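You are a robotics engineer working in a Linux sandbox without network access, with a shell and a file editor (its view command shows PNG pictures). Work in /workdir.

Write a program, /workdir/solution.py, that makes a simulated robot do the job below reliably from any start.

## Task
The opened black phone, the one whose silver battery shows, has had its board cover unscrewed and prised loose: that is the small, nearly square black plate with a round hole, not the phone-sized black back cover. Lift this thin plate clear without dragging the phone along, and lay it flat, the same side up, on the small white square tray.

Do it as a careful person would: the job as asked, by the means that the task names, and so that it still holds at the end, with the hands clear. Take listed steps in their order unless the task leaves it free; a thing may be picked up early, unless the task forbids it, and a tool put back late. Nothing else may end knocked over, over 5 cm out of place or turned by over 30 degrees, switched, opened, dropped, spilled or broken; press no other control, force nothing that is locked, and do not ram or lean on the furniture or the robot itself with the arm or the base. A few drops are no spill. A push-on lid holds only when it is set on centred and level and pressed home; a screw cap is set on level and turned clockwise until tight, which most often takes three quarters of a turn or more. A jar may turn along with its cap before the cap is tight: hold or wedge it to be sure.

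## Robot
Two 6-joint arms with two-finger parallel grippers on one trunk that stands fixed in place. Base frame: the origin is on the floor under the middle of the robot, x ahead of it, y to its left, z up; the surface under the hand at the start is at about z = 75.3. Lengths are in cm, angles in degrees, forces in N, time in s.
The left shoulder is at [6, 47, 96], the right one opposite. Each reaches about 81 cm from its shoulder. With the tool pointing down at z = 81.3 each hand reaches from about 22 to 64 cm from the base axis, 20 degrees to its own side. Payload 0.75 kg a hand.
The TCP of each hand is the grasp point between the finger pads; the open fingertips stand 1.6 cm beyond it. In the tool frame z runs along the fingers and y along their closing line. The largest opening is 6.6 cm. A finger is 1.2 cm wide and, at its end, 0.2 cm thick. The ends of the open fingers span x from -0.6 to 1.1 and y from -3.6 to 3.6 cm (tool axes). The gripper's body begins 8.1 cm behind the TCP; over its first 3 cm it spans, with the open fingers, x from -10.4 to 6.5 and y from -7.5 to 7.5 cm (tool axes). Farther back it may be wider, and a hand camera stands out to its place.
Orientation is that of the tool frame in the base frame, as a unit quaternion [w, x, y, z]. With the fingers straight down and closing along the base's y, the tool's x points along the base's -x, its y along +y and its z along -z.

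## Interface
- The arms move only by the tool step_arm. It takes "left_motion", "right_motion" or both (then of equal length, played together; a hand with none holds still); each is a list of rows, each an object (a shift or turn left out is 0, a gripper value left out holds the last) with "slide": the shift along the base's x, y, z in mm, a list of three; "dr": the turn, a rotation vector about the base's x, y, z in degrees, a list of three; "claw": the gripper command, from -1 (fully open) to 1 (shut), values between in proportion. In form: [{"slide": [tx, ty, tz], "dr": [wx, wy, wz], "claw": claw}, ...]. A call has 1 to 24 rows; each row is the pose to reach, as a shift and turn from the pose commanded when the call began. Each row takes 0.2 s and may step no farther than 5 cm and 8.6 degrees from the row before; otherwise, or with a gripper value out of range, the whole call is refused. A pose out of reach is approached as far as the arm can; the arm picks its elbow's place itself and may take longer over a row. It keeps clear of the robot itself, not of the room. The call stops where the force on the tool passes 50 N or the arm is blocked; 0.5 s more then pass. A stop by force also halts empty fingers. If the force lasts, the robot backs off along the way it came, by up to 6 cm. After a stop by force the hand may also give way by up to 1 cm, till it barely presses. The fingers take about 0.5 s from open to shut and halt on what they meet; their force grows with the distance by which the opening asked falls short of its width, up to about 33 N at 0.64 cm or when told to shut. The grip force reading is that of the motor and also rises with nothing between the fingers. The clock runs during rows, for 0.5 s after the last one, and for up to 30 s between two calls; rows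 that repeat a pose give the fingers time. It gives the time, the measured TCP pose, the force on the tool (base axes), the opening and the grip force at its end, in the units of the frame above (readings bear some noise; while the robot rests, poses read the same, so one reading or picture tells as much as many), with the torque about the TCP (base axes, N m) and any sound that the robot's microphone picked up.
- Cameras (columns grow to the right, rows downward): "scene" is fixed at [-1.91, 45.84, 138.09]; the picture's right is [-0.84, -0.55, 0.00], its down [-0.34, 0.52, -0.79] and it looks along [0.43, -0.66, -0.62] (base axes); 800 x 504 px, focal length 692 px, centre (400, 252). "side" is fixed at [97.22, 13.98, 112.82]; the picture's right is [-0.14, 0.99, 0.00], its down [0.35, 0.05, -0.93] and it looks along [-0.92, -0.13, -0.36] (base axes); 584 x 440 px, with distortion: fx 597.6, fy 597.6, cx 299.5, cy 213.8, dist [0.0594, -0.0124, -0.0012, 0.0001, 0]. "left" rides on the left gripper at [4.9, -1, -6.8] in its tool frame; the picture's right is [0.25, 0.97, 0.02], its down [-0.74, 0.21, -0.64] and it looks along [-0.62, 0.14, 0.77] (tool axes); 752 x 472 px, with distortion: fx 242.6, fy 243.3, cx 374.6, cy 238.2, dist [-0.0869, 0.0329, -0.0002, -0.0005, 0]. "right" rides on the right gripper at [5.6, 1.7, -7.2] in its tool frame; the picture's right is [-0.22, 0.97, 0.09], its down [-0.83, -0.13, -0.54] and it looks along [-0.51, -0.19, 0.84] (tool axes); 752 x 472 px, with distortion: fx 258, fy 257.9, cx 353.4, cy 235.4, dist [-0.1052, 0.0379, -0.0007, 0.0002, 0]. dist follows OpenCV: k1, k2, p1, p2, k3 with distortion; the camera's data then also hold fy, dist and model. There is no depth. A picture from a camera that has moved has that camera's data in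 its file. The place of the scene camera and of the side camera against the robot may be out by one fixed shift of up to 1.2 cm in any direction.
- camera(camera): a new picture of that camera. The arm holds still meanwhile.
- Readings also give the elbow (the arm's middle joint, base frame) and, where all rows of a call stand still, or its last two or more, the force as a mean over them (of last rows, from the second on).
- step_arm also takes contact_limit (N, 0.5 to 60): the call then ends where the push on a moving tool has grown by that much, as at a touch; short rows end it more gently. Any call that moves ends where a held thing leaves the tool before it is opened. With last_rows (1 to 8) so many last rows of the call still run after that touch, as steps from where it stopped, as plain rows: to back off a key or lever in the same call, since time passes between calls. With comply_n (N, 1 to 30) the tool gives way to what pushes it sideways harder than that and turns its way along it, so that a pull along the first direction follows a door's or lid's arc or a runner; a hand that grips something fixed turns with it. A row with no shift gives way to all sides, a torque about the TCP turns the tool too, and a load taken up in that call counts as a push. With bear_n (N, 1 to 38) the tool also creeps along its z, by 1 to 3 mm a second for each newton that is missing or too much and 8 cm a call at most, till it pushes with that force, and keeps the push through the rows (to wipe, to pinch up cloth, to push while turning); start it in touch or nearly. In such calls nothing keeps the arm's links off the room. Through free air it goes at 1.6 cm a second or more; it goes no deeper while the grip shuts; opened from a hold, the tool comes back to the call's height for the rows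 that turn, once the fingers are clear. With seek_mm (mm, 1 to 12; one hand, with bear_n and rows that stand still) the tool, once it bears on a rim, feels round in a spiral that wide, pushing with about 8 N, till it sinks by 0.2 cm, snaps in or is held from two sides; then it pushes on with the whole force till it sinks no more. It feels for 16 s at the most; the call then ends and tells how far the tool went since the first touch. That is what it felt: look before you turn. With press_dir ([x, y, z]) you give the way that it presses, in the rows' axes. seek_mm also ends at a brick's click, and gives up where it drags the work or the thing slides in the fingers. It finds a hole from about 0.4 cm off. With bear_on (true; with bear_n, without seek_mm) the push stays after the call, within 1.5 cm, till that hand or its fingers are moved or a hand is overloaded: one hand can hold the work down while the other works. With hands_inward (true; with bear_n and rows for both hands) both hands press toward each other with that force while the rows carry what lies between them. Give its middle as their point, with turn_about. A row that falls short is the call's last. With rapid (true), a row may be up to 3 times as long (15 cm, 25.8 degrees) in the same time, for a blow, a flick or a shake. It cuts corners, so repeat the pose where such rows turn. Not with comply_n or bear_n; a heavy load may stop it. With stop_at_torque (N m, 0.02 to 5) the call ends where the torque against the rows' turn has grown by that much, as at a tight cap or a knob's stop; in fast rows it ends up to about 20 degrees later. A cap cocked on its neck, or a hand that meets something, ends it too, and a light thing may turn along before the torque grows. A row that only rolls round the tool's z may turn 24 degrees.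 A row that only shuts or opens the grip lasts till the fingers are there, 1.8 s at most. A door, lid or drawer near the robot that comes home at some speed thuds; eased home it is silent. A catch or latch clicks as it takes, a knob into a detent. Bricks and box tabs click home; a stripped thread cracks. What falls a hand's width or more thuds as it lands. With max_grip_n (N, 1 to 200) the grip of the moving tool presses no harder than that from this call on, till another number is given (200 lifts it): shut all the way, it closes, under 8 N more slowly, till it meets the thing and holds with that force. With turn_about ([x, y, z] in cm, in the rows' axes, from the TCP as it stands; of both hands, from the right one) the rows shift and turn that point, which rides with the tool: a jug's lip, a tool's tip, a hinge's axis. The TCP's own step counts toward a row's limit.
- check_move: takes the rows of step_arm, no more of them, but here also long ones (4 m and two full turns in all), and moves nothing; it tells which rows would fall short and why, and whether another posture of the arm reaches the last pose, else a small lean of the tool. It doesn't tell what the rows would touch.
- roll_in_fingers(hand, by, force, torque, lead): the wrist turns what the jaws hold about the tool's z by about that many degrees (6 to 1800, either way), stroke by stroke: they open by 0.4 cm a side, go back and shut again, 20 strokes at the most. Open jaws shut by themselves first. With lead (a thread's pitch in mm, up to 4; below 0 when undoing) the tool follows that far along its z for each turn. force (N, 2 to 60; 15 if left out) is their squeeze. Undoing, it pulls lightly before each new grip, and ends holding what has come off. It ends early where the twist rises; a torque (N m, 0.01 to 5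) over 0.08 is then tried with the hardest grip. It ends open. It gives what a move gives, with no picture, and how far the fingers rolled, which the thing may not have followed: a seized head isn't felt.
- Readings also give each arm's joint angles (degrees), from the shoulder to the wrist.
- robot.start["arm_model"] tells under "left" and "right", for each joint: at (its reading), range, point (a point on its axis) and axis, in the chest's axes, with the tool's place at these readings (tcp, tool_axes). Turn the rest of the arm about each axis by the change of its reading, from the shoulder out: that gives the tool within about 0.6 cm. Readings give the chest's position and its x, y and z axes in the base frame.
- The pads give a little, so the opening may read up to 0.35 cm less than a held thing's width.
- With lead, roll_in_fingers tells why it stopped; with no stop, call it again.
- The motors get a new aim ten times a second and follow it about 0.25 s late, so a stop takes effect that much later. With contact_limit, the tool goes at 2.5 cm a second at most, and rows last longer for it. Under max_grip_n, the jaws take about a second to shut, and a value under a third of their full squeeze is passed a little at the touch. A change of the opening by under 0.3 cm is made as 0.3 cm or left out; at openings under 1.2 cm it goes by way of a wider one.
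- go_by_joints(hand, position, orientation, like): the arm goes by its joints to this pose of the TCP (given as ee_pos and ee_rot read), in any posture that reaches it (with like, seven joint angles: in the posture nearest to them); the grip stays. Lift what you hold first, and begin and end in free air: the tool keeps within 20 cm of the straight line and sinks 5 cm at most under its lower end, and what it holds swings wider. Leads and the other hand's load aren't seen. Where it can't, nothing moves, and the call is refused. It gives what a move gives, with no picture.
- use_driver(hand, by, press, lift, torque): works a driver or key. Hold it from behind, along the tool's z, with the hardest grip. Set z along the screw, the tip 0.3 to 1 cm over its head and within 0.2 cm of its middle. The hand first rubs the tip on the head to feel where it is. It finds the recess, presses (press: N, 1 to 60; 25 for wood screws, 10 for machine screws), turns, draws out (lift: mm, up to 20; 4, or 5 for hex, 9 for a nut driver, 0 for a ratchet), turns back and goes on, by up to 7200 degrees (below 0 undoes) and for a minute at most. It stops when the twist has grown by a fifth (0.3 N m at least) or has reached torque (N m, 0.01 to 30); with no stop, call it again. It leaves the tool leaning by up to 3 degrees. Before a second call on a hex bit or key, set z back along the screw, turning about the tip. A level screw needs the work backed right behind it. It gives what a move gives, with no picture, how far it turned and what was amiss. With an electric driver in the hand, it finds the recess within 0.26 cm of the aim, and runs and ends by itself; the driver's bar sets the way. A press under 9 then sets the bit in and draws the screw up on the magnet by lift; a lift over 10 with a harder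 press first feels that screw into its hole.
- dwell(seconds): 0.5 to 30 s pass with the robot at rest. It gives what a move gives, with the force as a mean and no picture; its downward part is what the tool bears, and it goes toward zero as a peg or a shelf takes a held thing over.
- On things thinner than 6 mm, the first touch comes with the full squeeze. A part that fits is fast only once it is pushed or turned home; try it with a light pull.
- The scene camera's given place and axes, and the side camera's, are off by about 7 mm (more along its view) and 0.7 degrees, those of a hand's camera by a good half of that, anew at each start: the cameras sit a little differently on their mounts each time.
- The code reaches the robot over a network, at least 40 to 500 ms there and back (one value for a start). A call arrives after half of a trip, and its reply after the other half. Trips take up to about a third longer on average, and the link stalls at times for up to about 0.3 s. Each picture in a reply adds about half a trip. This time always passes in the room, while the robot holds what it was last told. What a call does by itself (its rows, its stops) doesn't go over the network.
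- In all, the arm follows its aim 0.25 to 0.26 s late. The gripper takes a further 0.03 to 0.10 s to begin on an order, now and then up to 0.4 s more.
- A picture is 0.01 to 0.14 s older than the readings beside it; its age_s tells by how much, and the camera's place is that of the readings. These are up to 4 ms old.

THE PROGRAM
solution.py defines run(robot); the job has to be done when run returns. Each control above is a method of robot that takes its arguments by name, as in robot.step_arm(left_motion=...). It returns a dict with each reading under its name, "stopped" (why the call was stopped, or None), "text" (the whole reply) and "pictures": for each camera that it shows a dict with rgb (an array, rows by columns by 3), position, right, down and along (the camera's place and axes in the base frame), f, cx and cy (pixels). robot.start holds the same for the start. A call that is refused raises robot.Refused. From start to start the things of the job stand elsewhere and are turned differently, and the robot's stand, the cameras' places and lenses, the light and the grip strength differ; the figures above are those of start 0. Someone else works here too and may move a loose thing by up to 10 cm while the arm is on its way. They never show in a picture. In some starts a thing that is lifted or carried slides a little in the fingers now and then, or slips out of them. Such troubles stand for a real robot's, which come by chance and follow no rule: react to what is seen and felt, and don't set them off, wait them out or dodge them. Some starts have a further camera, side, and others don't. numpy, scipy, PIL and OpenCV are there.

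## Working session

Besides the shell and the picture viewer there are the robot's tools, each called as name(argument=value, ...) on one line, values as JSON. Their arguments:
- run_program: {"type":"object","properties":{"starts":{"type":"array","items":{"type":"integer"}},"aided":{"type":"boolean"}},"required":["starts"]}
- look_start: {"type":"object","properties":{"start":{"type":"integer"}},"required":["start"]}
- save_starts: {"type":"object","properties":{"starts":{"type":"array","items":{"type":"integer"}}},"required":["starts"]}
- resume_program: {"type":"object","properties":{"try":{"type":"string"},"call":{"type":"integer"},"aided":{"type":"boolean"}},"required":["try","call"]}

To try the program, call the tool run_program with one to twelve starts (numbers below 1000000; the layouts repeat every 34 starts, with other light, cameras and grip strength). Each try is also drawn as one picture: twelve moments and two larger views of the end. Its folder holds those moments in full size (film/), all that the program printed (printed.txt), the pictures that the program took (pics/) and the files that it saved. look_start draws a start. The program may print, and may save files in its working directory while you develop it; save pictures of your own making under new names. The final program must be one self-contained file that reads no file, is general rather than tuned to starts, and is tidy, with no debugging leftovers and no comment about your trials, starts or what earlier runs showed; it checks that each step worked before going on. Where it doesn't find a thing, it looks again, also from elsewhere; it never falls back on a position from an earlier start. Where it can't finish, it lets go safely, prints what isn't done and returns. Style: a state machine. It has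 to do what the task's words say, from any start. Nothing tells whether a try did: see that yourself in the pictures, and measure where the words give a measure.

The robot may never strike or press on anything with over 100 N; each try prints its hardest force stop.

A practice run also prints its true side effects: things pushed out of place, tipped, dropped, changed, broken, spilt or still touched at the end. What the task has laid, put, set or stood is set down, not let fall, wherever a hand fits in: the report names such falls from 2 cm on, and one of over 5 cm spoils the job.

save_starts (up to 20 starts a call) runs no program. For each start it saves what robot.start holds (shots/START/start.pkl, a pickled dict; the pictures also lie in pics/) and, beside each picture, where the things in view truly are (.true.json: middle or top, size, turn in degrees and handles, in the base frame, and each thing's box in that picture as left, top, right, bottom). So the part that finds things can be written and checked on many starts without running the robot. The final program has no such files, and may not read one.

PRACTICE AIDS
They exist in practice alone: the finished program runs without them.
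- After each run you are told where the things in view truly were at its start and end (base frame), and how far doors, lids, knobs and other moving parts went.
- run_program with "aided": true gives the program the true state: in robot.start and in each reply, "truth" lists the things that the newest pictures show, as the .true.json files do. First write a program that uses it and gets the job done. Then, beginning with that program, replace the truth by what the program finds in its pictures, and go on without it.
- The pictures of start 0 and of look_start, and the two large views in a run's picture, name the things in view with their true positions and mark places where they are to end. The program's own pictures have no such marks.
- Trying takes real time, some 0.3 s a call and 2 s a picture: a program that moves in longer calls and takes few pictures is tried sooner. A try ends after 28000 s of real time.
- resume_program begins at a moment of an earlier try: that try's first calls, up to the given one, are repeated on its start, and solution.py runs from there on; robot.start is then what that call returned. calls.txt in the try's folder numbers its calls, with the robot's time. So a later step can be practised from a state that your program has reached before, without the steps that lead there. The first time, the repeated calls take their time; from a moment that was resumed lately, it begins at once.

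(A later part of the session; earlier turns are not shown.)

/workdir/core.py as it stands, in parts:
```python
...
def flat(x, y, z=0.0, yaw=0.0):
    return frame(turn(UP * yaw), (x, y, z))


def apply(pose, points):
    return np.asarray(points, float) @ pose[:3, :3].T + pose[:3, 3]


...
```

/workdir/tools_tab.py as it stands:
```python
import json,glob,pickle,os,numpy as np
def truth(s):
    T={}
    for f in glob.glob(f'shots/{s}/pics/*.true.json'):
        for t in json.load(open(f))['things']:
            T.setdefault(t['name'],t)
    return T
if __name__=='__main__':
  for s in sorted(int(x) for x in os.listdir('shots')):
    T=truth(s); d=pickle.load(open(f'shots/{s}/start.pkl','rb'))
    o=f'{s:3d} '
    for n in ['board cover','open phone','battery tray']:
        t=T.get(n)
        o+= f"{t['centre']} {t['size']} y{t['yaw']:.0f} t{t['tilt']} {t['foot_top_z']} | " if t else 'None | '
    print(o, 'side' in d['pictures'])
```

run_program(starts=[7,16,31,5,29,18,20,10], aided=true)

```text
start 7: the program ran to its end; ended at 544 s after 562 calls; force stops 17, the hardest at 54 N; side effects: none; picture: runs/012_start7/film.png
truly, at the start (base frame, cm): board cover middle [33.7, 16.8, 76.0], turned 96.0 degrees; battery tray middle [46.3, -16.2, 75.4], turned 159.0 degrees; open phone middle [38.0, 16.7, 75.5], turned 96.0 degrees; phone battery middle [39.2, 16.9, 75.8], turned 96.0 degrees; speaker cover middle [44.4, 17.5, 75.9], turned 96.0 degrees; screw dish middle [51.2, 17.4, 76.0], turned 63.0 degrees; phone middle [56.0, -21.0, 79.2], turned 155.0 degrees; phone middle [57.0, -21.4, 79.3], turned 155.0 degrees; phone middle [58.0, -21.2, 79.3], turned 155.0 degrees; phone middle [58.9, -21.5, 79.3], turned 155.0 degrees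; phone frame middle [59.9, -21.5, 79.4], turned 155.0 degrees; back cover middle [63.2, 10.6, 75.7], turned -135.0 degrees; wrist strap middle [61.3, -1.6, 76.1], its own corners [[68.6, -2.0, 76.0], [68.4, 0.0, 76.0], [68.4, 0.0, 75.9], [68.6, -2.0, 75.9]], 54% lying open; wrist strap middle [62.1, 0.7, 76.0], its own corners [[68.7, -1.3, 75.6], [69.0, 0.8, 75.6], [69.0, 0.8, 75.4], [68.7, -1.3, 75.4]], 61% lying open; phone middle [61.1, -21.2, 78.9], turned 155.0 degrees; phone middle [62.2, -20.7, 78.8], turned 155.0 degrees
truly, at the end (base frame, cm): board cover middle [47.3, -16.0, 75.7], turned 100.0 degrees; battery tray middle [46.3, -16.2, 75.4], turned 159.0 degrees; phone middle [56.0, -21.2, 79.2], turned 157.0 degrees; phone middle [57.0, -21.5, 79.3], turned 157.0 degrees; phone middle [58.0, -21.4, 79.3], turned 157.0 degrees; phone middle [59.0, -21.7, 79.3], turned 157.0 degrees; phone frame middle [60.0, -21.6, 79.4], turned 157.0 degrees; phone middle [61.2, -21.3, 78.9], turned 157.0 degrees; phone middle [62.2, -20.8, 78.8], turned 157.0 degrees; phone middle [62.9, -21.4, 79.4], turned 157.0 degrees; phone screen middle [63.4, -21.3, 79.2], turned 154.0 degrees; phone middle [64.1, -21.7, 79.2], turned 157.0 degrees; phone middle [65.3, -20.3, 79.3], turned 157.0 degrees; phone middle [66.2, -21.7, 79.3], turned 157.0 degrees; phone middle [67.0, -20.5, 78.9], turned 169.0 degrees; phone middle [67.7, -20.4, 79.4], turned 179.0 degrees
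truly, parts that move: key tag turns from -85 (shut) to 85 (open) degrees: -0.3 at the start, -0.3 to -0.3 on the way, -0.3 at the end; swivel cap turns from 0 (shut) to 360 (open) degrees: 0 at the start, 0 to 0 on the way, 0 at the end
Not done: the board cover isn't known to lie on the tray; the step 'carry' came up too often.

start 16: the program ran to its end; ended at 133 s after 93 calls; force stops 0; side effects: none; picture: runs/012_start16/film.png
truly, at the start (base frame, cm): board cover middle [58.8, -53.6, 76.7], turned 38.0 degrees; battery tray middle [32.6, -76.5, 76.0], turned -96.0 degrees; tool pot middle [21.2, -112.2, 79.9], turned 20.0 degrees; phone middle [46.9, -92.9, 79.9], turned 85.0 degrees; phone middle [46.6, -93.8, 80.0], turned 85.0 degrees; phone middle [46.7, -94.8, 79.9], turned 85.0 degrees; phone middle [46.4, -95.8, 80.0], turned 84.0 degrees; phone frame middle [46.4, -96.7, 80.1], turned 84.0 degrees; phone middle [46.7, -97.8, 79.6], turned 84.0 degrees; phone middle [46.6, -99.5, 80.0], turned 84.0 degrees; phone middle [46.3, -100.6, 79.9], turned 86.0 degrees; phone middle [47.2, -98.9, 79.4], turned 84.0 degrees; glitter phone middle [45.5, -106.2, 84.3], turned 84.0 degrees; phone middle [46.3, -102.7, 80.0], turned 84.0 degrees; cardboard box middle [45.2, -104.4, 80.2], turned -1.0 degrees; phone middle [47.6, -101.8, 79.9], turned 73.0 degrees
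truly, at the end (base frame, cm): board cover middle [32.6, -76.6, 76.2], turned 84.0 degrees; battery tray middle [32.5, -76.5, 76.0], turned -96.0 degrees; phone middle [46.6, -93.8, 80.0], turned 85.0 degrees; phone middle [46.7, -94.8, 79.9], turned 85.0 degrees; phone middle [46.4, -95.8, 80.0], turned 84.0 degrees; phone frame middle [46.4, -96.7, 80.1], turned 84.0 degrees; phone middle [46.6, -99.5, 80.0], turned 84.0 degrees; phone middle [46.3, -100.6, 79.9], turned 86.0 degrees; wrist strap middle [58.0, -86.7, 76.8], its own corners [[61.5, -93.2, 76.7], [63.1, -92.0, 76.7], [63.1, -92.0, 76.5], [61.5, -93.2, 76.5]], 54% lying open; phone middle [46.3, -102.7, 80.0], turned 84.0 degrees; cardboard box middle [45.2, -104.4, 80.2], turned -1.0 degrees; glitter phone middle [45.5, -106.2, 84.3], turned 84.0 degrees; key tag middle [58.7, -88.7, 76.1], turned to -0.3 degrees (shut -85.0, open 85.0); wrist strap middle [60.4, -86.2, 76.6], its own corners [[62.1, -92.8, 76.2], [64.1, -92.0, 76.2], [64.1, -92.0, 76.1], [62.1, -92.8, 76.1]], 61% lying open; phone middle [46.7, -110.0, 79.9], turned -94.0 degrees; key ring middle [63.1, -93.4, 76.2], turned 34.0 degrees
truly, parts that move: key tag turns from -85 (shut) to 85 (open) degrees: -0.3 at the start, -0.3 to -0.3 on the way, -0.3 at the end; chain link turns from -85 (shut) to 85 (open) degrees: 0 at the start, 0 to 0 on the way, 0 at the end; volume key slides from 0 (shut) to 1 (open) mm: -0 at the start, -0 to -0 on the way, -0 at the end; chain link turns from -85 (shut) to 85 (open) degrees: 0 at the start, 0 to 0 on the way, 0 at the end; chain link turns from -85 (shut) to 85 (open) degrees: 0 at the start, 0 to 0 on the way, 0 at the end
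Done: the board cover lies flat on the tray.

start 31: the program ran to its end; ended at 218 s after 194 calls; force stops 0; side effects: none; picture: runs/012_start31/film.png
truly, at the start (base frame, cm): board cover middle [46.9, 8.3, 76.6], turned 86.0 degrees; battery tray middle [44.4, -12.5, 76.0], turned 45.0 degrees; open phone middle [51.2, 7.5, 76.1], turned 86.0 degrees; phone battery middle [52.4, 7.4, 76.4], turned 86.0 degrees; speaker cover middle [57.7, 7.1, 76.5], turned 86.0 degrees; phone middle [66.9, -28.7, 79.9], turned 130.0 degrees; phone middle [67.8, -29.1, 79.9], turned 130.0 degrees; phone middle [68.4, -29.9, 79.9], turned 130.0 degrees; wrist strap middle [71.0, -14.6, 76.7], its own corners [[78.1, -16.3, 76.6], [78.3, -14.3, 76.6], [78.3, -14.3, 76.5], [78.1, -16.3, 76.5]], 54% lying open; phone frame middle [69.3, -30.4, 79.9], turned 130.0 degrees; wrist strap middle [72.2, -12.4, 76.6], its own corners [[78.3, -15.6, 76.2], [79.0, -13.5, 76.2], [79.0, -13.6, 76.0], [78.3, -15.6, 76.0]], 61% lying open; key tag middle [72.9, -15.4, 76.1], turned to -0.3 degrees (shut -85.0, open 85.0); phone middle [71.9, -31.7, 80.0], turned 130.0 degrees; phone middle [72.7, -32.6, 79.8], turned 130.0 degrees; screw dish middle [65.4, 12.3, 76.6], turned 103.0 degrees; phone middle [74.6, -32.1, 79.9], turned 130.0 degrees
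truly, at the end (base frame, cm): board cover middle [44.1, -12.4, 76.2], turned 65.0 degrees; battery tray middle [44.1, -12.4, 76.0], turned 45.0 degrees; open phone middle [51.1, 7.5, 76.1], turned 86.0 degrees; phone battery middle [52.3, 7.5, 76.4], turned 86.0 degrees; speaker cover middle [57.6, 7.1, 76.5], turned 86.0 degrees; wrist strap middle [71.0, -14.6, 76.7], its own corners [[78.1, -16.3, 76.6], [78.3, -14.3, 76.6], [78.3, -14.3, 76.5], [78.1, -16.3, 76.5]], 54% lying open; phone middle [66.9, -28.7, 79.9], turned 130.0 degrees; phone middle [67.8, -29.1, 79.9], turned 130.0 degrees; wrist strap middle [72.2, -12.4, 76.6], its own corners [[78.3, -15.6, 76.2], [79.0, -13.5, 76.2], [79.0, -13.6, 76.0], [78.3, -15.6, 76.0]], 61% lying open; phone middle [68.4, -29.9, 79.9], turned 130.0 degrees; key tag middle [72.9, -15.4, 76.1], turned to -0.3 degrees (shut -85.0, open 85.0); phone frame middle [69.3, -30.4, 79.9], turned 130.0 degrees; back cover middle [74.9, -2.9, 76.3], turned -145.0 degrees; screw dish middle [65.4, 12.3, 76.6], turned 103.0 degrees; bottle cap middle [64.4, 56.5, 89.4], turned 83.0 degrees; key ring middle [79.3, -15.2, 76.1], turned 82.0 degrees
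truly, parts that move: key tag turns from -85 (shut) to 85 (open) degrees: -0.3 at the start, -0.3 to -0.3 on the way, -0.3 at the end; swabs drawer slides from 0 (shut) to 90 (open) mm: -0 at the start, -0 to -0 on the way, -0 at the end; batteries drawer slides from 0 (shut) to 90 (open) mm: 0 at the start, 0 to 0 on the way, 0 at the end; cameras drawer slides from 0 (shut) to 90 (open) mm: 0 at the start, 0 to 0 on the way, 0 at the end; keys drawer slides from 0 (shut) to 90 (open) mm: -0 at the start, -0 to -0 on the way, -0 at the end; boards drawer slides from 0 (shut) to 90 (open) mm: 0 at the start, 0 to 0 on the way, 0 at the end
Done: the board cover lies flat on the tray.

start 5: the program ran to its end; ended at 135 s after 86 calls; force stops 0; side effects: none; picture: runs/012_start5/film.png
truly, at the start (base frame, cm): board cover middle [35.5, 9.3, 76.1], turned 92.0 degrees; battery tray middle [43.3, -12.6, 75.5], turned -37.0 degrees; open phone middle [39.9, 8.9, 75.6], turned 92.0 degrees; phone battery middle [41.1, 9.0, 75.9], turned 92.0 degrees; speaker cover middle [46.3, 9.2, 76.0], turned 92.0 degrees; phone middle [59.6, -22.7, 79.3], turned 104.0 degrees; phone middle [60.1, -23.7, 79.4], turned 104.0 degrees; phone middle [60.9, -24.2, 79.4], turned 104.0 degrees; phone middle [61.4, -25.1, 79.4], turned 104.0 degrees; phone frame middle [62.2, -25.7, 79.5], turned 104.0 degrees; screw dish middle [54.5, 11.9, 76.1], turned 56.0 degrees; phone middle [63.3, -26.3, 79.0], turned 104.0 degrees; phone middle [64.5, -27.5, 79.5], turned 104.0 degrees; phone middle [64.4, -26.6, 78.9], turned 104.0 degrees; phone screen middle [65.0, -27.9, 79.4], turned 103.0 degrees; wrist strap middle [61.9, -10.9, 76.2], its own corners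 [[69.2, -11.8, 76.1], [69.1, -9.9, 76.1], [69.1, -9.9, 76.0], [69.2, -11.9, 76.0]], 54% lying open
truly, at the end (base frame, cm): board cover middle [43.5, -12.6, 75.7], turned 83.0 degrees; battery tray middle [43.2, -12.7, 75.5], turned -37.0 degrees; phone middle [59.6, -22.7, 79.3], turned 104.0 degrees; wrist strap middle [61.9, -10.9, 76.2], its own corners [[69.2, -11.8, 76.1], [69.1, -9.9, 76.1], [69.1, -9.9, 76.0], [69.2, -11.9, 76.0]], 54% lying open; phone middle [60.1, -23.7, 79.4], turned 104.0 degrees; phone middle [60.9, -24.2, 79.4], turned 104.0 degrees; wrist strap middle [62.9, -8.7, 76.1], its own corners [[69.2, -11.2, 75.7], [69.7, -9.1, 75.7], [69.7, -9.1, 75.5], [69.2, -11.2, 75.5]], 61% lying open; phone middle [61.4, -25.1, 79.4], turned 104.0 degrees; key tag middle [63.9, -11.5, 75.6], turned to -0.3 degrees (shut -85.0, open 85.0); bottle cap middle [47.1, 58.9, 88.9], turned 59.0 degrees; phone frame middle [62.2, -25.7, 79.5], turned 104.0 degrees; speaker cover middle [46.3, 9.3, 76.0], turned 92.0 degrees; phone battery middle [41.0, 9.0, 75.9], turned 92.0 degrees; phone middle [63.3, -26.3, 79.0], turned 104.0 degrees; open phone middle [39.8, 9.0, 75.6], turned 92.0 degrees; phone middle [64.4, -26.6, 78.9], turned 104.0 degrees
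truly, parts that move: batteries drawer slides from 0 (shut) to 90 (open) mm: 0 at the start, 0 to 0 on the way, 0 at the end; key tag turns from -85 (shut) to 85 (open) degrees: -0.3 at the start, -0.3 to -0.3 on the way, -0.3 at the end; swabs drawer slides from 0 (shut) to 90 (open) mm: -0 at the start, -0 to -0 on the way, -0 at the end; boards drawer slides from 0 (shut) to 90 (open) mm: 0 at the start, 0 to 0 on the way, 0 at the end; cameras drawer slides from 0 (shut) to 90 (open) mm: 0 at the start, 0 to 0 on the way, 0 at the end; swivel cap turns from 0 (shut) to 360 (open) degrees: 0 at the start, 0 to 0 on the way, 0 at the end; chain link turns from -85 (shut) to 85 (open) degrees: -0 at the start, -0 to -0 on the way, -0 at the end
Done: the board cover lies flat on the tray.

start 29: the program ran to its end; ended at 378 s after 261 calls; force stops 0; side effects: none; picture: runs/012_start29/film.png
truly, at the start (base frame, cm): board cover middle [33.1, 5.6, 75.4], turned 87.0 degrees; battery tray middle [24.4, -9.5, 74.8], turned -100.0 degrees; phone middle [52.4, -30.9, 78.7], turned 127.0 degrees; phone middle [53.1, -31.7, 78.8], turned 127.0 degrees; phone middle [54.1, -32.1, 78.7], turned 127.0 degrees; phone middle [54.7, -32.9, 78.8], turned 127.0 degrees; open phone middle [37.4, 4.9, 75.0], turned 87.0 degrees; phone battery middle [38.6, 4.8, 75.2], turned 87.0 degrees; phone frame middle [55.6, -33.4, 78.6], turned 127.0 degrees; phone middle [56.8, -33.8, 78.4], turned 127.0 degrees; speaker cover middle [43.9, 4.5, 75.3], turned 87.0 degrees; phone middle [58.0, -33.9, 78.2], turned 127.0 degrees; phone middle [58.2, -34.8, 78.8], turned 127.0 degrees; phone middle [59.1, -35.7, 78.7], turned 127.0 degrees; wrist strap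 middle [57.4, -17.0, 75.6], its own corners [[64.5, -18.7, 75.5], [64.7, -16.7, 75.4], [64.7, -16.7, 75.3], [64.5, -18.7, 75.3]], 54% lying open; phone middle [61.0, -35.2, 78.7], turned 127.0 degrees
truly, at the end (base frame, cm): board cover middle [24.5, -9.9, 75.0], turned 41.0 degrees; battery tray middle [24.5, -9.7, 74.8], turned -100.0 degrees; open phone middle [37.2, 4.9, 75.0], turned 87.0 degrees; phone battery middle [38.4, 4.8, 75.2], turned 87.0 degrees; speaker cover middle [43.7, 4.5, 75.3], turned 87.0 degrees; screw dish middle [49.9, 5.2, 75.4], turned 86.0 degrees; wrist strap middle [57.4, -17.0, 75.6], its own corners [[64.5, -18.7, 75.5], [64.7, -16.7, 75.4], [64.7, -16.7, 75.3], [64.5, -18.7, 75.3]], 54% lying open; phone middle [53.1, -31.7, 78.8], turned 127.0 degrees; wrist strap middle [58.6, -14.9, 75.4], its own corners [[64.7, -18.0, 75.0], [65.4, -16.0, 75.0], [65.3, -16.0, 74.9], [64.7, -18.0, 74.9]], 61% lying open; phone middle [54.1, -32.1, 78.7], turned 127.0 degrees; phone middle [54.7, -32.9, 78.8], turned 127.0 degrees; phone frame middle [55.6, -33.4, 78.6], turned 127.0 degrees; phone middle [56.8, -33.8, 78.4], turned 127.0 degrees; phone middle [58.2, -34.8, 78.8], turned 127.0 degrees; glitter phone middle [63.7, -39.4, 83.1], turned 143.0 degrees; back cover middle [61.3, -5.3, 75.1], turned -144.0 degrees
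truly, parts that move: swivel cap turns from 0 (shut) to 360 (open) degrees: 0 at the start, 0 to 0 on the way, 0 at the end; key tag turns from -85 (shut) to 85 (open) degrees: -0.3 at the start, -0.3 to -0.3 on the way, -0.3 at the end; chain link turns from -85 (shut) to 85 (open) degrees: -0 at the start, -0 to -0 on the way, -0 at the end; chain link turns from -85 (shut) to 85 (open) degrees: 0.1 at the start, 0.1 to 0.1 on the way, 0.1 at the end; chain link turns from -85 (shut) to 85 (open) degrees: 0 at the start, 0 to 0 on the way, 0 at the end
Done: the board cover lies flat on the tray.

start 18: the program ran to its end; ended at 165 s after 107 calls; force stops 0; side effects: none; picture: runs/012_start18/film.png
truly, at the start (base frame, cm): board cover middle [33.8, 14.5, 75.1], turned 94.0 degrees; battery tray middle [30.0, -9.9, 74.4], turned 1.0 degrees; phone battery middle [39.4, 14.3, 74.9], turned 94.0 degrees; open phone middle [38.2, 14.3, 74.6], turned 94.0 degrees; speaker cover middle [44.7, 14.7, 74.9], turned 94.0 degrees; screw dish middle [54.5, 18.0, 75.1], turned 77.0 degrees; phone middle [59.1, -16.2, 78.3], turned 116.0 degrees; phone middle [59.6, -17.2, 78.4], turned 116.0 degrees; phone middle [60.3, -17.8, 78.4], turned 116.0 degrees; phone middle [60.7, -18.7, 78.4], turned 116.0 degrees; swivel cap middle [61.5, 25.9, 75.1], turned to 0.0 degrees (shut 0.0, open 360.0); wrist strap middle [60.6, -5.2, 75.2], its own corners [[67.9, -5.9, 75.1], [67.8, -4.0, 75.1], [67.8, -4.0, 75.0], [67.9, -5.9, 75.0]], 54% lying open; back cover middle [63.0, 7.0, 74.8], turned -138.0 degrees; phone frame middle [61.4, -19.4, 78.4], turned 116.0 degrees; wrist strap middle [61.5, -2.9, 75.1], its own corners [[67.9, -5.2,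 74.7], [68.4, -3.1, 74.7], [68.4, -3.2, 74.5], [67.9, -5.3, 74.5]], 61% lying open; phone middle [62.4, -20.1, 78.0], turned 116.0 degrees
truly, at the end (base frame, cm): board cover middle [29.8, -9.8, 74.7], turned 61.0 degrees; battery tray middle [29.9, -9.9, 74.4], turned 1.0 degrees; phone middle [59.1, -16.2, 78.3], turned 116.0 degrees; phone middle [59.6, -17.2, 78.4], turned 116.0 degrees; open phone middle [38.0, 14.2, 74.6], turned 94.0 degrees; phone battery middle [39.2, 14.3, 74.9], turned 94.0 degrees; phone middle [60.3, -17.8, 78.4], turned 116.0 degrees; phone middle [60.7, -18.7, 78.4], turned 116.0 degrees; phone frame middle [61.4, -19.4, 78.4], turned 116.0 degrees; speaker cover middle [44.5, 14.6, 74.9], turned 94.0 degrees; wrist strap middle [60.6, -5.2, 75.2], its own corners [[67.9, -5.9, 75.1], [67.8, -4.0, 75.1], [67.8, -4.0, 75.0], [67.9, -5.9, 75.0]], 54% lying open; phone middle [62.4, -20.1, 78.0], turned 116.0 degrees; wrist strap middle [61.5, -2.9, 75.1], its own corners [[67.9, -5.2, 74.7], [68.4, -3.1, 74.7], [68.4, -3.2, 74.5], [67.9, -5.3, 74.5]], 61% lying open; phone middle [63.5, -20.5, 77.9], turned 115.0 degrees; phone middle [63.5, -21.4, 78.5], turned 115.0 degrees; key tag middle [62.6, -5.7, 74.6], turned to -0.3 degrees (shut -85.0, open 85.0)
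truly, parts that move: swivel cap turns from 0 (shut) to 360 (open) degrees: 0 at the start, 0 to 0 on the way, 0 at the end; key tag turns from -85 (shut) to 85 (open) degrees: -0.3 at the start, -0.3 to -0.3 on the way, -0.3 at the end; chain link turns from -85 (shut) to 85 (open) degrees: 0 at the start, 0 to 0 on the way, 0 at the end
Done: the board cover lies flat on the tray.

start 20: the program ran to its end; ended at 273 s after 282 calls; force stops 0; side effects: none; picture: runs/012_start20/film.png
truly, at the start (base frame, cm): board cover middle [31.5, 12.2, 75.8], turned 89.0 degrees; battery tray middle [24.1, -16.1, 75.1], turned 39.0 degrees; phone middle [48.6, -27.7, 79.0], turned 136.0 degrees; phone battery middle [37.0, 11.6, 75.5], turned 89.0 degrees; open phone middle [35.8, 11.6, 75.3], turned 89.0 degrees; phone middle [49.5, -28.2, 79.1], turned 136.0 degrees; phone middle [50.5, -28.2, 79.0], turned 136.0 degrees; speaker cover middle [42.3, 11.4, 75.6], turned 89.0 degrees; phone middle [51.4, -28.6, 79.1], turned 136.0 degrees; phone frame middle [52.4, -28.7, 79.0], turned 136.0 degrees; phone middle [53.6, -28.6, 78.7], turned 136.0 degrees; phone middle [54.6, -28.2, 78.5], turned 136.0 degrees; phone middle [55.2, -28.9, 79.1], turned 136.0 degrees; phone screen middle [55.8, -28.9, 79.0], turned 134.0 degrees; phone middle [56.3, -29.4, 79.0], turned 136.0 degrees; screw dish middle [50.1, 14.2, 75.7], turned 32.0 degrees
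truly, at the end (base frame, cm): board cover middle [24.2, -15.9, 75.4], turned -169.0 degrees; battery tray middle [24.1, -16.1, 75.1], turned 39.0 degrees; bottle cap middle [46.9, 63.3, 88.6], turned 52.0 degrees; phone middle [48.6, -27.7, 79.0], turned 136.0 degrees; phone middle [49.5, -28.2, 79.1], turned 136.0 degrees; phone middle [50.5, -28.2, 79.0], turned 136.0 degrees; phone middle [51.4, -28.6, 79.1], turned 136.0 degrees; open phone middle [35.7, 11.6, 75.3], turned 89.0 degrees; distilled water bottle middle [46.9, 63.3, 82.0], turned 52.0 degrees; phone battery middle [36.9, 11.5, 75.5], turned 89.0 degrees; phone frame middle [52.4, -28.7, 79.0], turned 136.0 degrees; phone middle [53.6, -28.6, 78.7], turned 136.0 degrees; speaker cover middle [42.2, 11.4, 75.6], turned 89.0 degrees; phone middle [54.6, -28.2, 78.5], turned 136.0 degrees; wrist strap middle [56.5, -9.7, 75.9], its own corners [[63.7, -11.1, 75.8], [63.8, -9.1, 75.8], [63.8, -9.1, 75.6], [63.7, -11.1, 75.6]], 54% lying open; phone middle [55.2, -28.9, 79.1], turned 136.0 degrees
truly, parts that move: key tag turns from -85 (shut) to 85 (open) degrees: -0.3 at the start, -0.3 to -0.3 on the way, -0.3 at the end; batteries drawer slides from 0 (shut) to 90 (open) mm: 0 at the start, 0 to 0 on the way, 0 at the end; swabs drawer slides from 0 (shut) to 90 (open) mm: -0 at the start, -0 to -0 on the way, -0 at the end
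Done: the board cover lies flat on the tray.

start 10: the program ran to its end; ended at 227 s after 193 calls; force stops 0; side effects: none; picture: runs/012_start10/film.png
truly, at the start (base frame, cm): board cover middle [29.1, 12.6, 74.8], turned 89.0 degrees; battery tray middle [30.1, -10.2, 74.1], turned -14.0 degrees; speaker cover middle [39.9, 11.9, 74.6], turned 89.0 degrees; phone battery middle [34.6, 12.0, 74.5], turned 89.0 degrees; open phone middle [33.4, 12.0, 74.3], turned 89.0 degrees; phone middle [47.8, -26.5, 78.0], turned 149.0 degrees; phone middle [48.7, -27.0, 78.1], turned 148.0 degrees; phone middle [49.7, -27.0, 78.0], turned 144.0 degrees; screw dish middle [51.8, 17.6, 74.7], turned 34.0 degrees; phone middle [50.6, -27.5, 78.1], turned 141.0 degrees; phone frame middle [51.6, -27.6, 78.2], turned 146.0 degrees; phone middle [52.8, -27.4, 77.7], turned 146.0 degrees; phone middle [53.9, -27.1, 77.5], turned 146.0 degrees; phone middle [54.5, -27.8, 78.1], turned 145.0 degrees; phone screen middle [55.0, -27.8, 78.0], turned 144.0 degrees; phone middle [55.6, -28.3, 78.0], turned 146.0 degrees
truly, at the end (base frame, cm): board cover middle [30.1, -10.1, 74.3], turned 166.0 degrees; battery tray middle [30.0, -10.2, 74.1], turned -14.0 degrees; bottle cap middle [46.6, 57.1, 87.6], turned 99.0 degrees; phone battery middle [34.5, 12.0, 74.5], turned 89.0 degrees; open phone middle [33.3, 12.0, 74.3], turned 89.0 degrees; speaker cover middle [39.8, 11.9, 74.6], turned 89.0 degrees; wrist strap middle [54.4, -9.0, 74.9], its own corners [[61.6, -10.3, 74.8], [61.6, -8.3, 74.8], [61.6, -8.3, 74.6], [61.6, -10.3, 74.6]], 54% lying open; phone middle [47.8, -26.5, 78.0], turned 149.0 degrees; phone middle [48.7, -27.0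, 78.1], turned 148.0 degrees; wrist strap middle [55.5, -6.8, 74.7], its own corners [[61.7, -9.6, 74.3], [62.3, -7.5, 74.3], [62.3, -7.5, 74.2], [61.7, -9.6, 74.2]], 61% lying open; phone middle [49.7, -27.0, 78.0], turned 144.0 degrees; key tag middle [56.3, -9.7, 74.2], turned to -0.3 degrees (shut -85.0, open 85.0); phone middle [50.6, -27.5, 78.1], turned 141.0 degrees; phone frame middle [51.6, -27.6, 78.2], turned 146.0 degrees; phone middle [52.8, -27.4, 77.7], turned 146.0 degrees; distilled water bottle middle [46.6, 57.1, 80.9], turned 99.0 degrees
truly, parts that move: key tag turns from -85 (shut) to 85 (open) degrees: -0.3 at the start, -0.3 to -0.3 on the way, -0.3 at the end; swivel cap turns from 0 (shut) to 360 (open) degrees: 0 at the start, 0 to 0 on the way, 0 at the end; batteries drawer slides from 0 (shut) to 90 (open) mm: 0 at the start, 0 to 0 on the way, 0 at the end
Done: the board cover lies flat on the tray.
```

```bash
cd /workdir; python3 lg.py 012 s
```

```text
# 012_start10
sur app (r0,14) (r0,16) tou pin 5.20 lif car !SLIP bac tou bac tou pin 5.20 lif car set rel ins [-0.01 -0.09 0.35] [-2.17 2.28 0.44] wit 220.30 Done:
# 012_start16
sur app (r0,0) (r0,0) tou pin 5.19 lif car set rel ins [-0.07 -0.09 0.4] [-1.22 0.44 0.03] wit 126.70 Done:
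# 012_start18
sur app (l180,10) (l180,12) tou pin 5.20 lif car set rel ins [-0.1 0.09 0.4] [-0.27 -0.79 60.12] wit 160.10 Done:
# 012_start20
sur app (r0,24) (r0,24) tou pin 5.21 lif car !SLIP bac tou pin 5.18 lif !SLIP bac tou bac tou pin 5.18 lif car !SLIP bac tou pin 5.18 lif car !SLIP bac ins [0.2 0.03 0.34] [-1.31 -0.26 151.96] wit 265.90 Done:
# 012_start29
sur app (l180,14) (l180,14) tou bac tou bac tou pin 5.22 lif car bac app (l180,34) [-8.7 4.91 0.45] [7.17 -0.95 165.8] (l180,30) tou bac tou pin 5.22 lif car set rel ins [0.2 0.01 0.46] [1.06 -0.69 139.98] wit 370.80 Done:
# 012_start31
sur app (l180,38) (l180,36) tou bac tou pin 5.19 lif car bac app (r0,34) [14.35 10.33 0.83] [0.18 0.16 42.68] (r0,28) tou pin 5.21 lif car set rel ins [-0.04 -0.03 0.39] [-1.4 2.07 -160.1] wit 212.20 Done:
# 012_start5
sur app (r0,10) (r0,16) tou pin 5.19 lif car set rel ins [0.13 0.17 0.34] [-1.6 0.19 120.1] wit 128.50 Done:
# 012_start7
sur app (r0,36) (r0,36) tou pin 5.21 lif car set !Blocked('stopped in row 3 (right hand): the arm was  bac car set !Blocked('stopped in row 3 (right hand): the force on bac car set !Blocked('stopped in row 3 (right hand): the force on bac car set !Blocked('stopped in row 3 (right hand): the force on bac car set !Blocked('stopped in row 3 (right hand): the force on bac car set !Blocked('stopped in row 3 (right hand): the force on bac car set !Blocked('stopped in row 3 (right hand): the force on bac car set !Blocked('stopped in row 1 (right hand): the force on bac car set !Blocked('stopped in row 2 (right hand): the force on bac car set !Blocked('stopped in row 3 (right hand): the force on bac 522.00 Not done: the board cover isn't known to lie on the tray; the step 'carry' came up too often.
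```

```bash
cd /workdir && python3 lg.py 012_start7 | head -c 1200; echo; python3 lg.py 012_start20 | head -c 2600; for s in 20 29 31; do grep -E "^carry" runs/012_start$s/log.txt | awk '{printf "%s ", $4}'; echo; done; grep -h wind runs/012_start*/log.txt | awk '{printf "%s/%s ", $3,$4}' | head -c 700; ls runs/012_start7/film
```

```text
# 012_start7
survey [34. 16.3 75.8 95. 0.] 0.97 [46.2 -16.8 75.3 159. 0.] 0.98
grip right 0 36
fingers [-0.18 -0.16 -0.07 0.11 0.13 -0.31] [1. 1.]
seen [33.9 17.2 75.9 98. 3.8]
grip right 0 36
opening 5.78
4x hover 0.52 [0.08 -0.05 0.14 0.38 0.21] [-0.08 0.8 -0.77 0.05 0.57 -0.05]
5x land -0.04 [0.1 -0.04 0.48 0.29 0.21] 8.90
pinch 5.21 8.50 [0.12 0.02 0.05] [0.02 0.33 -0.11]
label [39.3 17.5 75.8 98. 0.1] [33.7 17.7 77.4 98. 1.1]
11x carry [45.9 -16.2 78. 101. 0.2] 5.21
9x hover 0.13 [-0.26 -0.03 0.04 0.03 -0.34] [-0.29 0.03 0.23 0.03 -0.08 -0.03]
trouble Blocked('stopped in row 3 (right hand): the arm was blocked (hand on something outside); the commanded
== back_off 114.70
carry [47.2 -15.8 78.1 98. 1.4] 5.21
7x hover 1.79 [0.14 0.35 0.71 0.11 -0.27] [0.26 1.86 0.45 -0.16 0.05 0.82]
trouble Blocked('stopped in row 3 (right hand): the force on the tool passed its limit at 50 N (the readings a
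== back_off 139.20
carry [47.3 -16. 77.8 101. 3.5] 5.21
7x hover 1.75 [0.17 0.32 0.76 -0.12 -0.53] [0.23 1.85 0.49 0.21 0.01 0.74]
trouble Blocked('stopped in row 3 (right hand): the force on the tool passed its limit at 50 N (the readings a
== back_off 161.40
carry [47.3 -16.1 77.6 101. 3.4
# 012_start20
survey [30.6 12.5 75.8 90. 0.] 0.97 [23.7 -15.6 75.3 38. 0.] 1.16
grip right 0 24
fingers [0.61 -0.2 -0.18 0.05 0.05 0.39] [1. 1.]
seen [31.4 12.4 76.1 87. 0.6]
grip right 0 24
opening 5.71
7x hover 0.30 [0.02 -0.03 -0. 0.15 -0.06] [-0. 0.34 -0.18 -0.1 0.13 0.13]
4x land -0.13 [0.09 0.01 -0.01 -0.11 -0.32] 8.30
pinch 5.21 10.40 [0.14 0.02 0.12] [-0.16 -0.24 -0.35]
label [37.6 11.4 75.9 87. 0.2] [32.1 12.8 77.9 87. 1.6]
6x carry [28.8 -3.4 78. 141. 0.4] 5.21
trouble Blocked('stopped in row 7 (right hand): the held thing left the tool; the commanded pose is now the me
== back_off 79.10
seen [27.9 -6. 75.4 150. 0.1]
opening 5.71
5x hover 0.58 [0.02 -0.02 -0.16 -0.1 -0.28] [-0.04 0.65 0.21 0.28 -0.28 -0.05]
5x land -0.07 [0.01 0.05 -0.08 -0.06 -0.23] 13.30
pinch 5.18 10.80 [-0. 0.02 0.08] [-0.66 -0.02 -0.2]
trouble Blocked('stopped in row 4 (right hand): the held thing left the tool; the commanded pose is now the me
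== back_off 113.00
seen [28.1 -5.5 75.4 150. 0.]
opening 5.71
7x hover 0.48 [0.14 0.03 -0.19 -0.39 0.03] [0. 0.52 0.28 0.54 -0.17 -0.48]
4x land -0.06 [0.06 -0.11 -0.38 -0.19 0.07] 13.60
== back_off 135.50
seen [28.1 -5.5 75.4 150. 0.2]
opening 5.71
2x hover 0.93 [0.01 -0.03 -0.09 -0.42 -0.04] [-0.14 1.23 -0.04 0.45 0.09 -0.39]
6x land -0.08 [-0.06 -0.01 0.15 0.18 -0.09] 13.50
pinch 5.18 10.00 [-0.07 0.02 0.09] [-0.36 0.64 -0.04]
2x carry [28. -6.9 78.3 156. 1.2] 5.18
trouble Blocked('stopped in row 4 (right hand): the held thing left the tool; the commanded pose is now the me
== back_off 175.90
seen [27.6 -7.9 75.3 158. 0.1]
opening 5.71
4x hover 0.61 [-0.11 0.03 0.07 -0.02 -0.08] [-0.14 0.82 -0.06 -0.04 0.11 0.01]
4x land -0.07 [-0.11 0.04 0.03 0.27 -0.36] 12.10
pinch 5.18 9.90 [-0.13 0.02 0.09] [-0.36 0.52 -0.44]
9x carry [24.1 -16.3 77.5 -164. 0.8] 5.18
trouble Blocked('stopped in row 7 (right hand): the held thing left the tool; the commanded pose is now the me
== back_off 256.10
seen [24.2 -15.7 75.5 -171. 1.9]
final [0.2 0.03 0.34] [-1.31 -0.26 151.96]
Done: the board cover lies flat on the tray.

77.8 78.4 78.1 78.1 78. 78. 77.5 78.3 77.8 78.2 78.1 78.1 77.6 78. 77.5 77.1 77.5 
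77. 77.3 76.9 77.3 77.5 77.3 
78.7 78.8 79.3 78.9 79.1 79.2 79.2 78.9 78.9 
6.40/0.43 15.80/-0.41 7.30/0.27 2.20/0.31 6.20/-0.57 5.60/0.20 7.50/-0.54 2.70/0.23 1.10/-0.25 6.00/0.23 5.20/-0.38 5.80/0.27 6.00/0.49 19.10/-0.27 6.80/0.29 5.10/-0.28 5.40/0.28 6.50/0.36 19.20/0.23 4.50/-0.35 7.40/0.36 7.50/-0.53 2.10/0.24 3.10/-0.49 4.60/0.32 5.50/0.56 16.50/-0.60 6.80/0.53 2.90/0.37 5.10/-0.39 8.10/0.66 2.90/0.25 5.00/-0.31 6.70/0.29 5.10/-0.34 7.00/0.40 4.10/0.57 5.10/-0.29 6.80/0.43 4.30/-0.29 5.10/0.61 5.20/-0.45 1.30/0.21 5.30/-0.50 4.20/0.24 3.80/0.56 7.50/0.53 17.70/-0.58 8.60/0.20 8.10/-0.34 8.50/0.23 8.10/-0.21 10.80/0.30 10.10/-0.42 9.90/0.77 1.40/-0.26 8.50/0.36 8.20/-0.25 10.80/0.46 9.20/-0.36 4.40/0.20 5.40/0.43 15.30/-0.35 5.90/0.33 5.10/-0.34 6.90/0.52 7.2000_0s.png
01_27s.png
02_52s.png
03_72s.png
04_105s.png
05_132s.png
06_184s.png
07_229s.png
08_317s.png
09_437s.png
10_486s.png
11_544s.png
```

View /workdir/runs/012_start7/film.png

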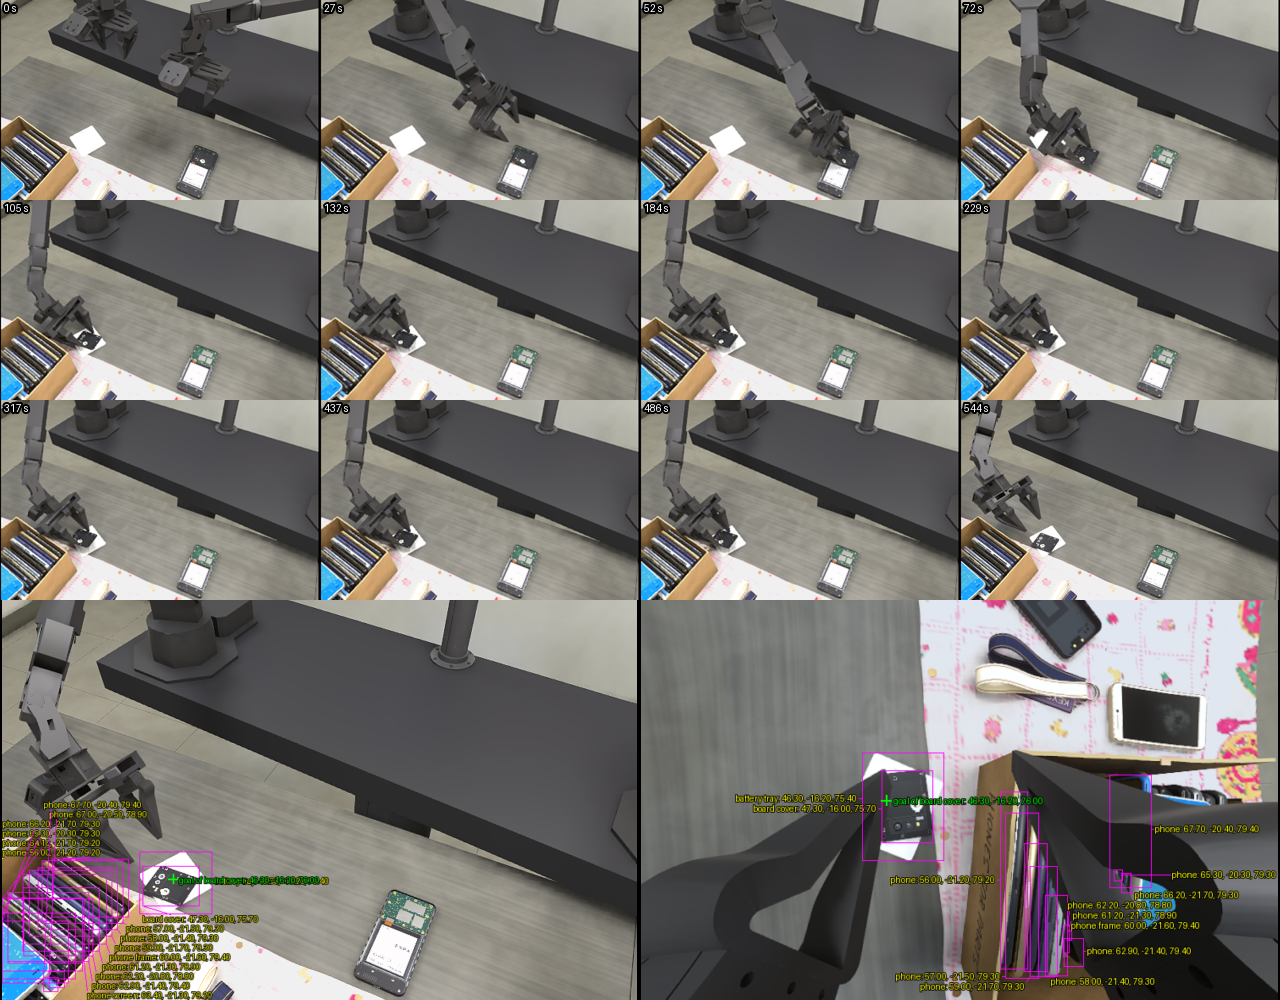

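```bash
cd /workdir && head -c 600 runs/012_start5/calls.txt; python3 -c "
from tools_tab import *
from core import *
for s in range(34):
    T=truth(s);b=T.get('cardboard box');t=T['battery tray'];p=T['board cover']
    if not b: print(s,'-',end=' | ');continue
    B=flat(*b['centre'],b['yaw']);C=apply(B,np.array([(1,1,0),(1,-1,0),(-1,-1,0),(-1,1,0)])*b['size']/2)
    q=apply(inv(B),t['centre']);d=norm(np.maximum(abs(q[:2])-np.array(b['size'][:2])/2,0))
    print(s,'d%.0f'%d,'minx-plate %.0f'%(C[:,0].min()-p['centre'][0]),'-tray %.0f'%(C[:,0].min()-t['centre'][0]),b['size'] if s==0 else '',end=' | ')
"; python3 lg.py 012_start29 | head -c 1500
```

```text
1 0.3 s camera
2 4.3 s step_arm
3 5.6 s step_arm
4 7.0 s step_arm
5 12.5 s step_arm
6 15.5 s step_arm
7 16.8 s step_arm
8 18.1 s step_arm
9 23.6 s step_arm
10 28.7 s step_arm
11 30.2 s step_arm
12 30.6 s camera
13 34.7 s step_arm
14 38.6 s step_arm
15 38.9 s camera
16 40.9 s step_arm
17 41.3 s camera
18 42.8 s step_arm
19 43.2 s camera
20 44.8 s step_arm
21 45.2 s camera
22 46.7 s step_arm
23 47.1 s camera
24 48.7 s step_arm
25 49.1 s camera
26 50.6 s step_arm
27 51.0 s camera
28 52.6 s step_arm
29 53.0 s camera
30 55.7 s step_arm
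31 56.1 s camera
32 57.7 s step_arm
33 59.0 s step_arm
34 60.6 0 - | 1 - | 2 - | 3 - | 4 - | 5 - | 6 - | 7 - | 8 - | 9 - | 10 - | 11 - | 12 - | 13 - | 14 - | 15 - | 16 d14 minx-plate -25 -tray 1  | 17 - | 18 - | 19 - | 20 - | 21 - | 22 - | 23 - | 24 - | 25 - | 26 - | 27 - | 28 - | 29 - | 30 - | 31 - | 32 - | 33 - | # 012_start29
survey [34.5 6.2 75.8 85. 0.] 0.98 [26. -9.1 75.3 81. 0.] 1.18
grip left 180 14
fingers [0.38 -0.31 0.31 0.15 -0.38 0.34] [1. 1.]
seen [33.3 5.7 75.2 82. 5.2]
grip left 180 14
opening 5.81
14x hover 0.38 [0.11 0.03 0.16 0.09 -0.04] [-0.12 0.35 0.18 0.27 0.05 -0.34]
4x land -0.06 [0.21 0.36 -1.24 -1.4 -0.48] 9.10
== back_off 75.80
seen [32.4 5. 75.7 81. 0.4]
opening 5.81
5x hover 0.48 [-0.01 -0.02 -0.2 -0.11 0.14] [0.09 0.53 0.04 -0.38 -0.15 0.47]
5x land -0.12 [0.12 0.11 1.37 0.34 -0.31] 14.10
== back_off 119.70
seen [32.6 5. 75.7 82. 0.3]
opening 5.81
4x hover 0.63 [-0.01 0.03 0.15 0.04 -0.03] [-0.03 0.75 -0.05 0.2 0.13 -0.17]
4x land -0.08 [-0.05 0.05 0.12 -0.15 -0.08] 13.90
pinch 5.22 9.30 [-0.06 0.02 0.1] [-0.27 -0.03 0.08]
label [38.4 3.5 75.5 82. 0.] [33.1 4.5 77.1 82. 1.2]
2x carry [32. 0.8 77.3 72. 0.7] 5.22
== back_off 208.50
seen [30.3 -2.4 75.3 62. 7.1]
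grip left 180 34
fingers [0.38 -0.31 0.31 0.13 -0.35 0.34] [1. 1.]
seen [30.1 -1.6 74.9 61. 6.9]
final [-8.7 4.91 0.45] [7.17 -0.95 165.8]
grip left 180 30
opening 5.81
4x hover 0.72 [-0.03 0.04 -0.03 0.02 0.03] [0.06 0.7 0.11 0.01 -0.12 0.04]
4x land -0.35 [0.03 0.16 -0.02 0.1 -0.03] 6.70
== back_off 258.50
seen [30. -2.6 75.1 61. 0.3]
opening 5.81
3x hover 0.67 [0.1 -0.05 0.21 0.16 -0.26] [-0.24 0.81 -0.2 0.3 0.41 -0.56]
5x land -0.36 [0.17 0.03 0.28 0.07 -0.13] 12.10
pinch 5.22 10.10 [0.1 0.02 0.36] [-0. 0.08 0.21]
4x carry [23.5 -9.9 77.3 36. 0.] 5.22
tray None 0
4x hover 0.76 [0.14 0.11 0.37 -0.06
```

```bash
cd /workdir && cat > box.py <<'EOF'
from tools_tab import *
from core import *
def P(t): return flat(*t['centre'],t['yaw'])
T16=truth(16);REL=inv(P(T16['phone frame']))@P(T16['cardboard box']);SIZE=np.array(T16['cardboard box']['size'])
def box(T): return P(T['phone frame'])@REL if 'phone frame' in T else None
if __name__=='__main__':
  print(SIZE)
  for s in range(34):
    T=truth(s);B=box(T);t=T['battery tray'];p=T['board cover']
    if B is None: print(s,'-',end=' | ');continue
    C=apply(B,np.array([(1,1,0),(1,-1,0),(-1,-1,0),(-1,1,0)])*SIZE/2)
    q=apply(inv(B),t['centre']);d=norm(np.maximum(abs(q[:2])-SIZE[:2]/2,0))
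    print(s,'d%.0f'%d,'p%.0f'%(C[:,0].min()-p['centre'][0]),'t%.0f'%(C[:,0].min()-t['centre'][0]),end=' | ')
EOF
python3 box.py
```

```text
[23.3 27.3  8.5]
0 d24 p10 t6 | 1 - | 2 d27 p11 t14 | 3 d24 p10 t15 | 4 d21 p14 t11 | 5 d13 p13 t5 | 6 d22 p14 t8 | 7 d9 p16 t4 | 8 d24 p15 t21 | 9 d29 p13 t15 | 10 d21 p11 t10 | 11 d8 p9 t3 | 12 d21 p11 t13 | 13 d14 p11 t3 | 14 d31 p8 t10 | 15 d18 p11 t10 | 16 d14 p-25 t1 | 17 d14 p10 t5 | 18 d21 p14 t17 | 19 - | 20 d24 p8 t16 | 21 d14 p6 t1 | 22 - | 23 d15 p10 t9 | 24 d21 p8 t1 | 25 d34 p7 t16 | 26 d30 p16 t22 | 27 d11 p13 t7 | 28 d27 p12 t17 | 29 d33 p9 t18 | 30 d34 p10 t19 | 31 d24 p9 t12 | 32 d33 p11 t14 | 33 d30 p8 t17 | 
```

```bash
cd /workdir && grep -E "^(land|hover|wind)" runs/012_start29/log.txt | head -42 | cut -c1-90
```

```text
wind True 7.50 0.53
wind False 17.70 -0.58
hover 2.46 [-1.07 -0.57 0.79 0.31 -0.29] [-0.18 4.51 -3.1 1.66 1.66 -1.41]
hover 1.27 [-0.05 -0.03 0.72 -0.75 -0.1] [-0.09 1.88 -1. -0.01 1.46 0.01]
hover 0.83 [0.14 -0.21 -0.5 -0.25 -0.19] [-0.1 0.93 0.05 -0.67 -0.22 0.12]
hover 0.74 [0.06 -0.09 0.05 0.07 0.52] [-0.12 0.85 0.02 0.03 -0.08 0.37]
hover 0.61 [-0.02 0.07 0.06 -0.05 0.17] [0.08 0.67 0.04 -0.06 0.02 0.3]
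hover 0.61 [-0.02 0.06 0.13 0.02 0.19] [0.04 0.68 0.04 0.08 0.04 0.18]
hover 0.64 [-0.02 0.04 -0.38 -0.02 -0.02] [0.19 0.61 0.26 -0.43 -0.43 0.4]
hover 0.62 [-0.06 0.12 -0.04 0.23 -0.6] [0.08 0.65 0.16 0.32 -0.14 -0.77]
hover 0.66 [0.09 0.13 0.27 -0.23 -0.33] [-0.01 0.71 0.02 0.07 0.43 -0.33]
hover 0.52 [0.04 -0.03 0.33 -0.2 -0.07] [-0.14 0.72 -0.3 0.17 0.54 -0.26]
hover 0.53 [0.05 -0.17 -0.02 -0.14 0.49] [-0.13 0.69 -0.18 -0.23 0.07 0.53]
hover 0.52 [-0.06 -0.16 -0.32 0.46 0.19] [-0.09 0.61 0.09 0.18 -0.6 -0.1]
hover 0.45 [-0.05 -0.14 -0.25 0.31 0.13] [-0.08 0.54 0.03 0.1 -0.42 -0.07]
hover 0.38 [0.11 0.03 0.16 0.09 -0.04] [-0.12 0.35 0.18 0.27 0.05 -0.34]
land 0.40 [0.25 0.22 0.58 -0.26 -0.17] 4.90
land 0.01 [0.2 0.33 -0.35 -1.32 -0.35] 4.60
land 0.00 [0.2 0.33 -0.39 -1.27 -0.37] 5.50
land -0.06 [0.21 0.36 -1.24 -1.4 -0.48] 9.10
wind True 8.60 0.20
wind False 8.10 -0.34
hover 1.83 [0.33 0.53 -0.64 -1.29 -0.33] [0.78 1.39 1.17 -2.35 -0.24 1.99]
hover 0.93 [-0.15 0.27 0.08 -0.46 -0.3] [0.43 1.1 -0.14 -0.46 0.39 0.48]
hover 0.61 [-0.03 -0.02 0.56 0.34 -0.06] [-0.28 0.85 -0.29 1.06 0.39 -1.01]
hover 0.47 [-0.02 -0.34 -0.5 0.2 0.42] [-0.17 0.65 -0.12 -0.31 -0.54 0.4]
hover 0.48 [-0.01 -0.02 -0.2 -0.11 0.14] [0.09 0.53 0.04 -0.38 -0.15 0.47]
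land 0.39 [0.11 0.11 -0.14 -0.23 0.01] 5.20
land 0.08 [0.09 0.12 -0.15 -0.35 -0.32] 4.70
land -0.09 [0.11 0.1 1.22 0.59 -0.36] 5.40
land -0.12 [0.12 0.13 1.17 0.34 -0.36] 9.20
land -0.12 [0.12 0.11 1.37 0.34 -0.31] 14.10
wind True 8.50 0.23
wind False 8.10 -0.21
hover 1.89 [0.18 0.2 1.24 0.52 -0.15] [-0.49 2.1 0.1 1.94 0.75 -1.85]
hover 0.98 [0.08 -0.12 -0.07 0.17 0.1] [-0.19 1.1 0.09 0.14 -0.18 -0.22]
hover 0.72 [-0.07 -0.07 -0.06 0.3 0.27] [-0.05 0.86 0.01 0.23 -0.28 0.03]
hover 0.63 [-0.01 0.03 0.15 0.04 -0.03] [-0.03 0.75 -0.05 0.2 0.13 -0.17]
land 0.27 [-0.03 0.03 0.12 -0.02 -0.27] 4.70
land -0.03 [-0.06 0. 0.21 -0.02 -0.27] 5.80
land -0.06 [-0.04 0.02 0.12 0. -0.24] 9.80
land -0.08 [-0.05 0.05 0.12 -0.15 -0.08] 13.90
```

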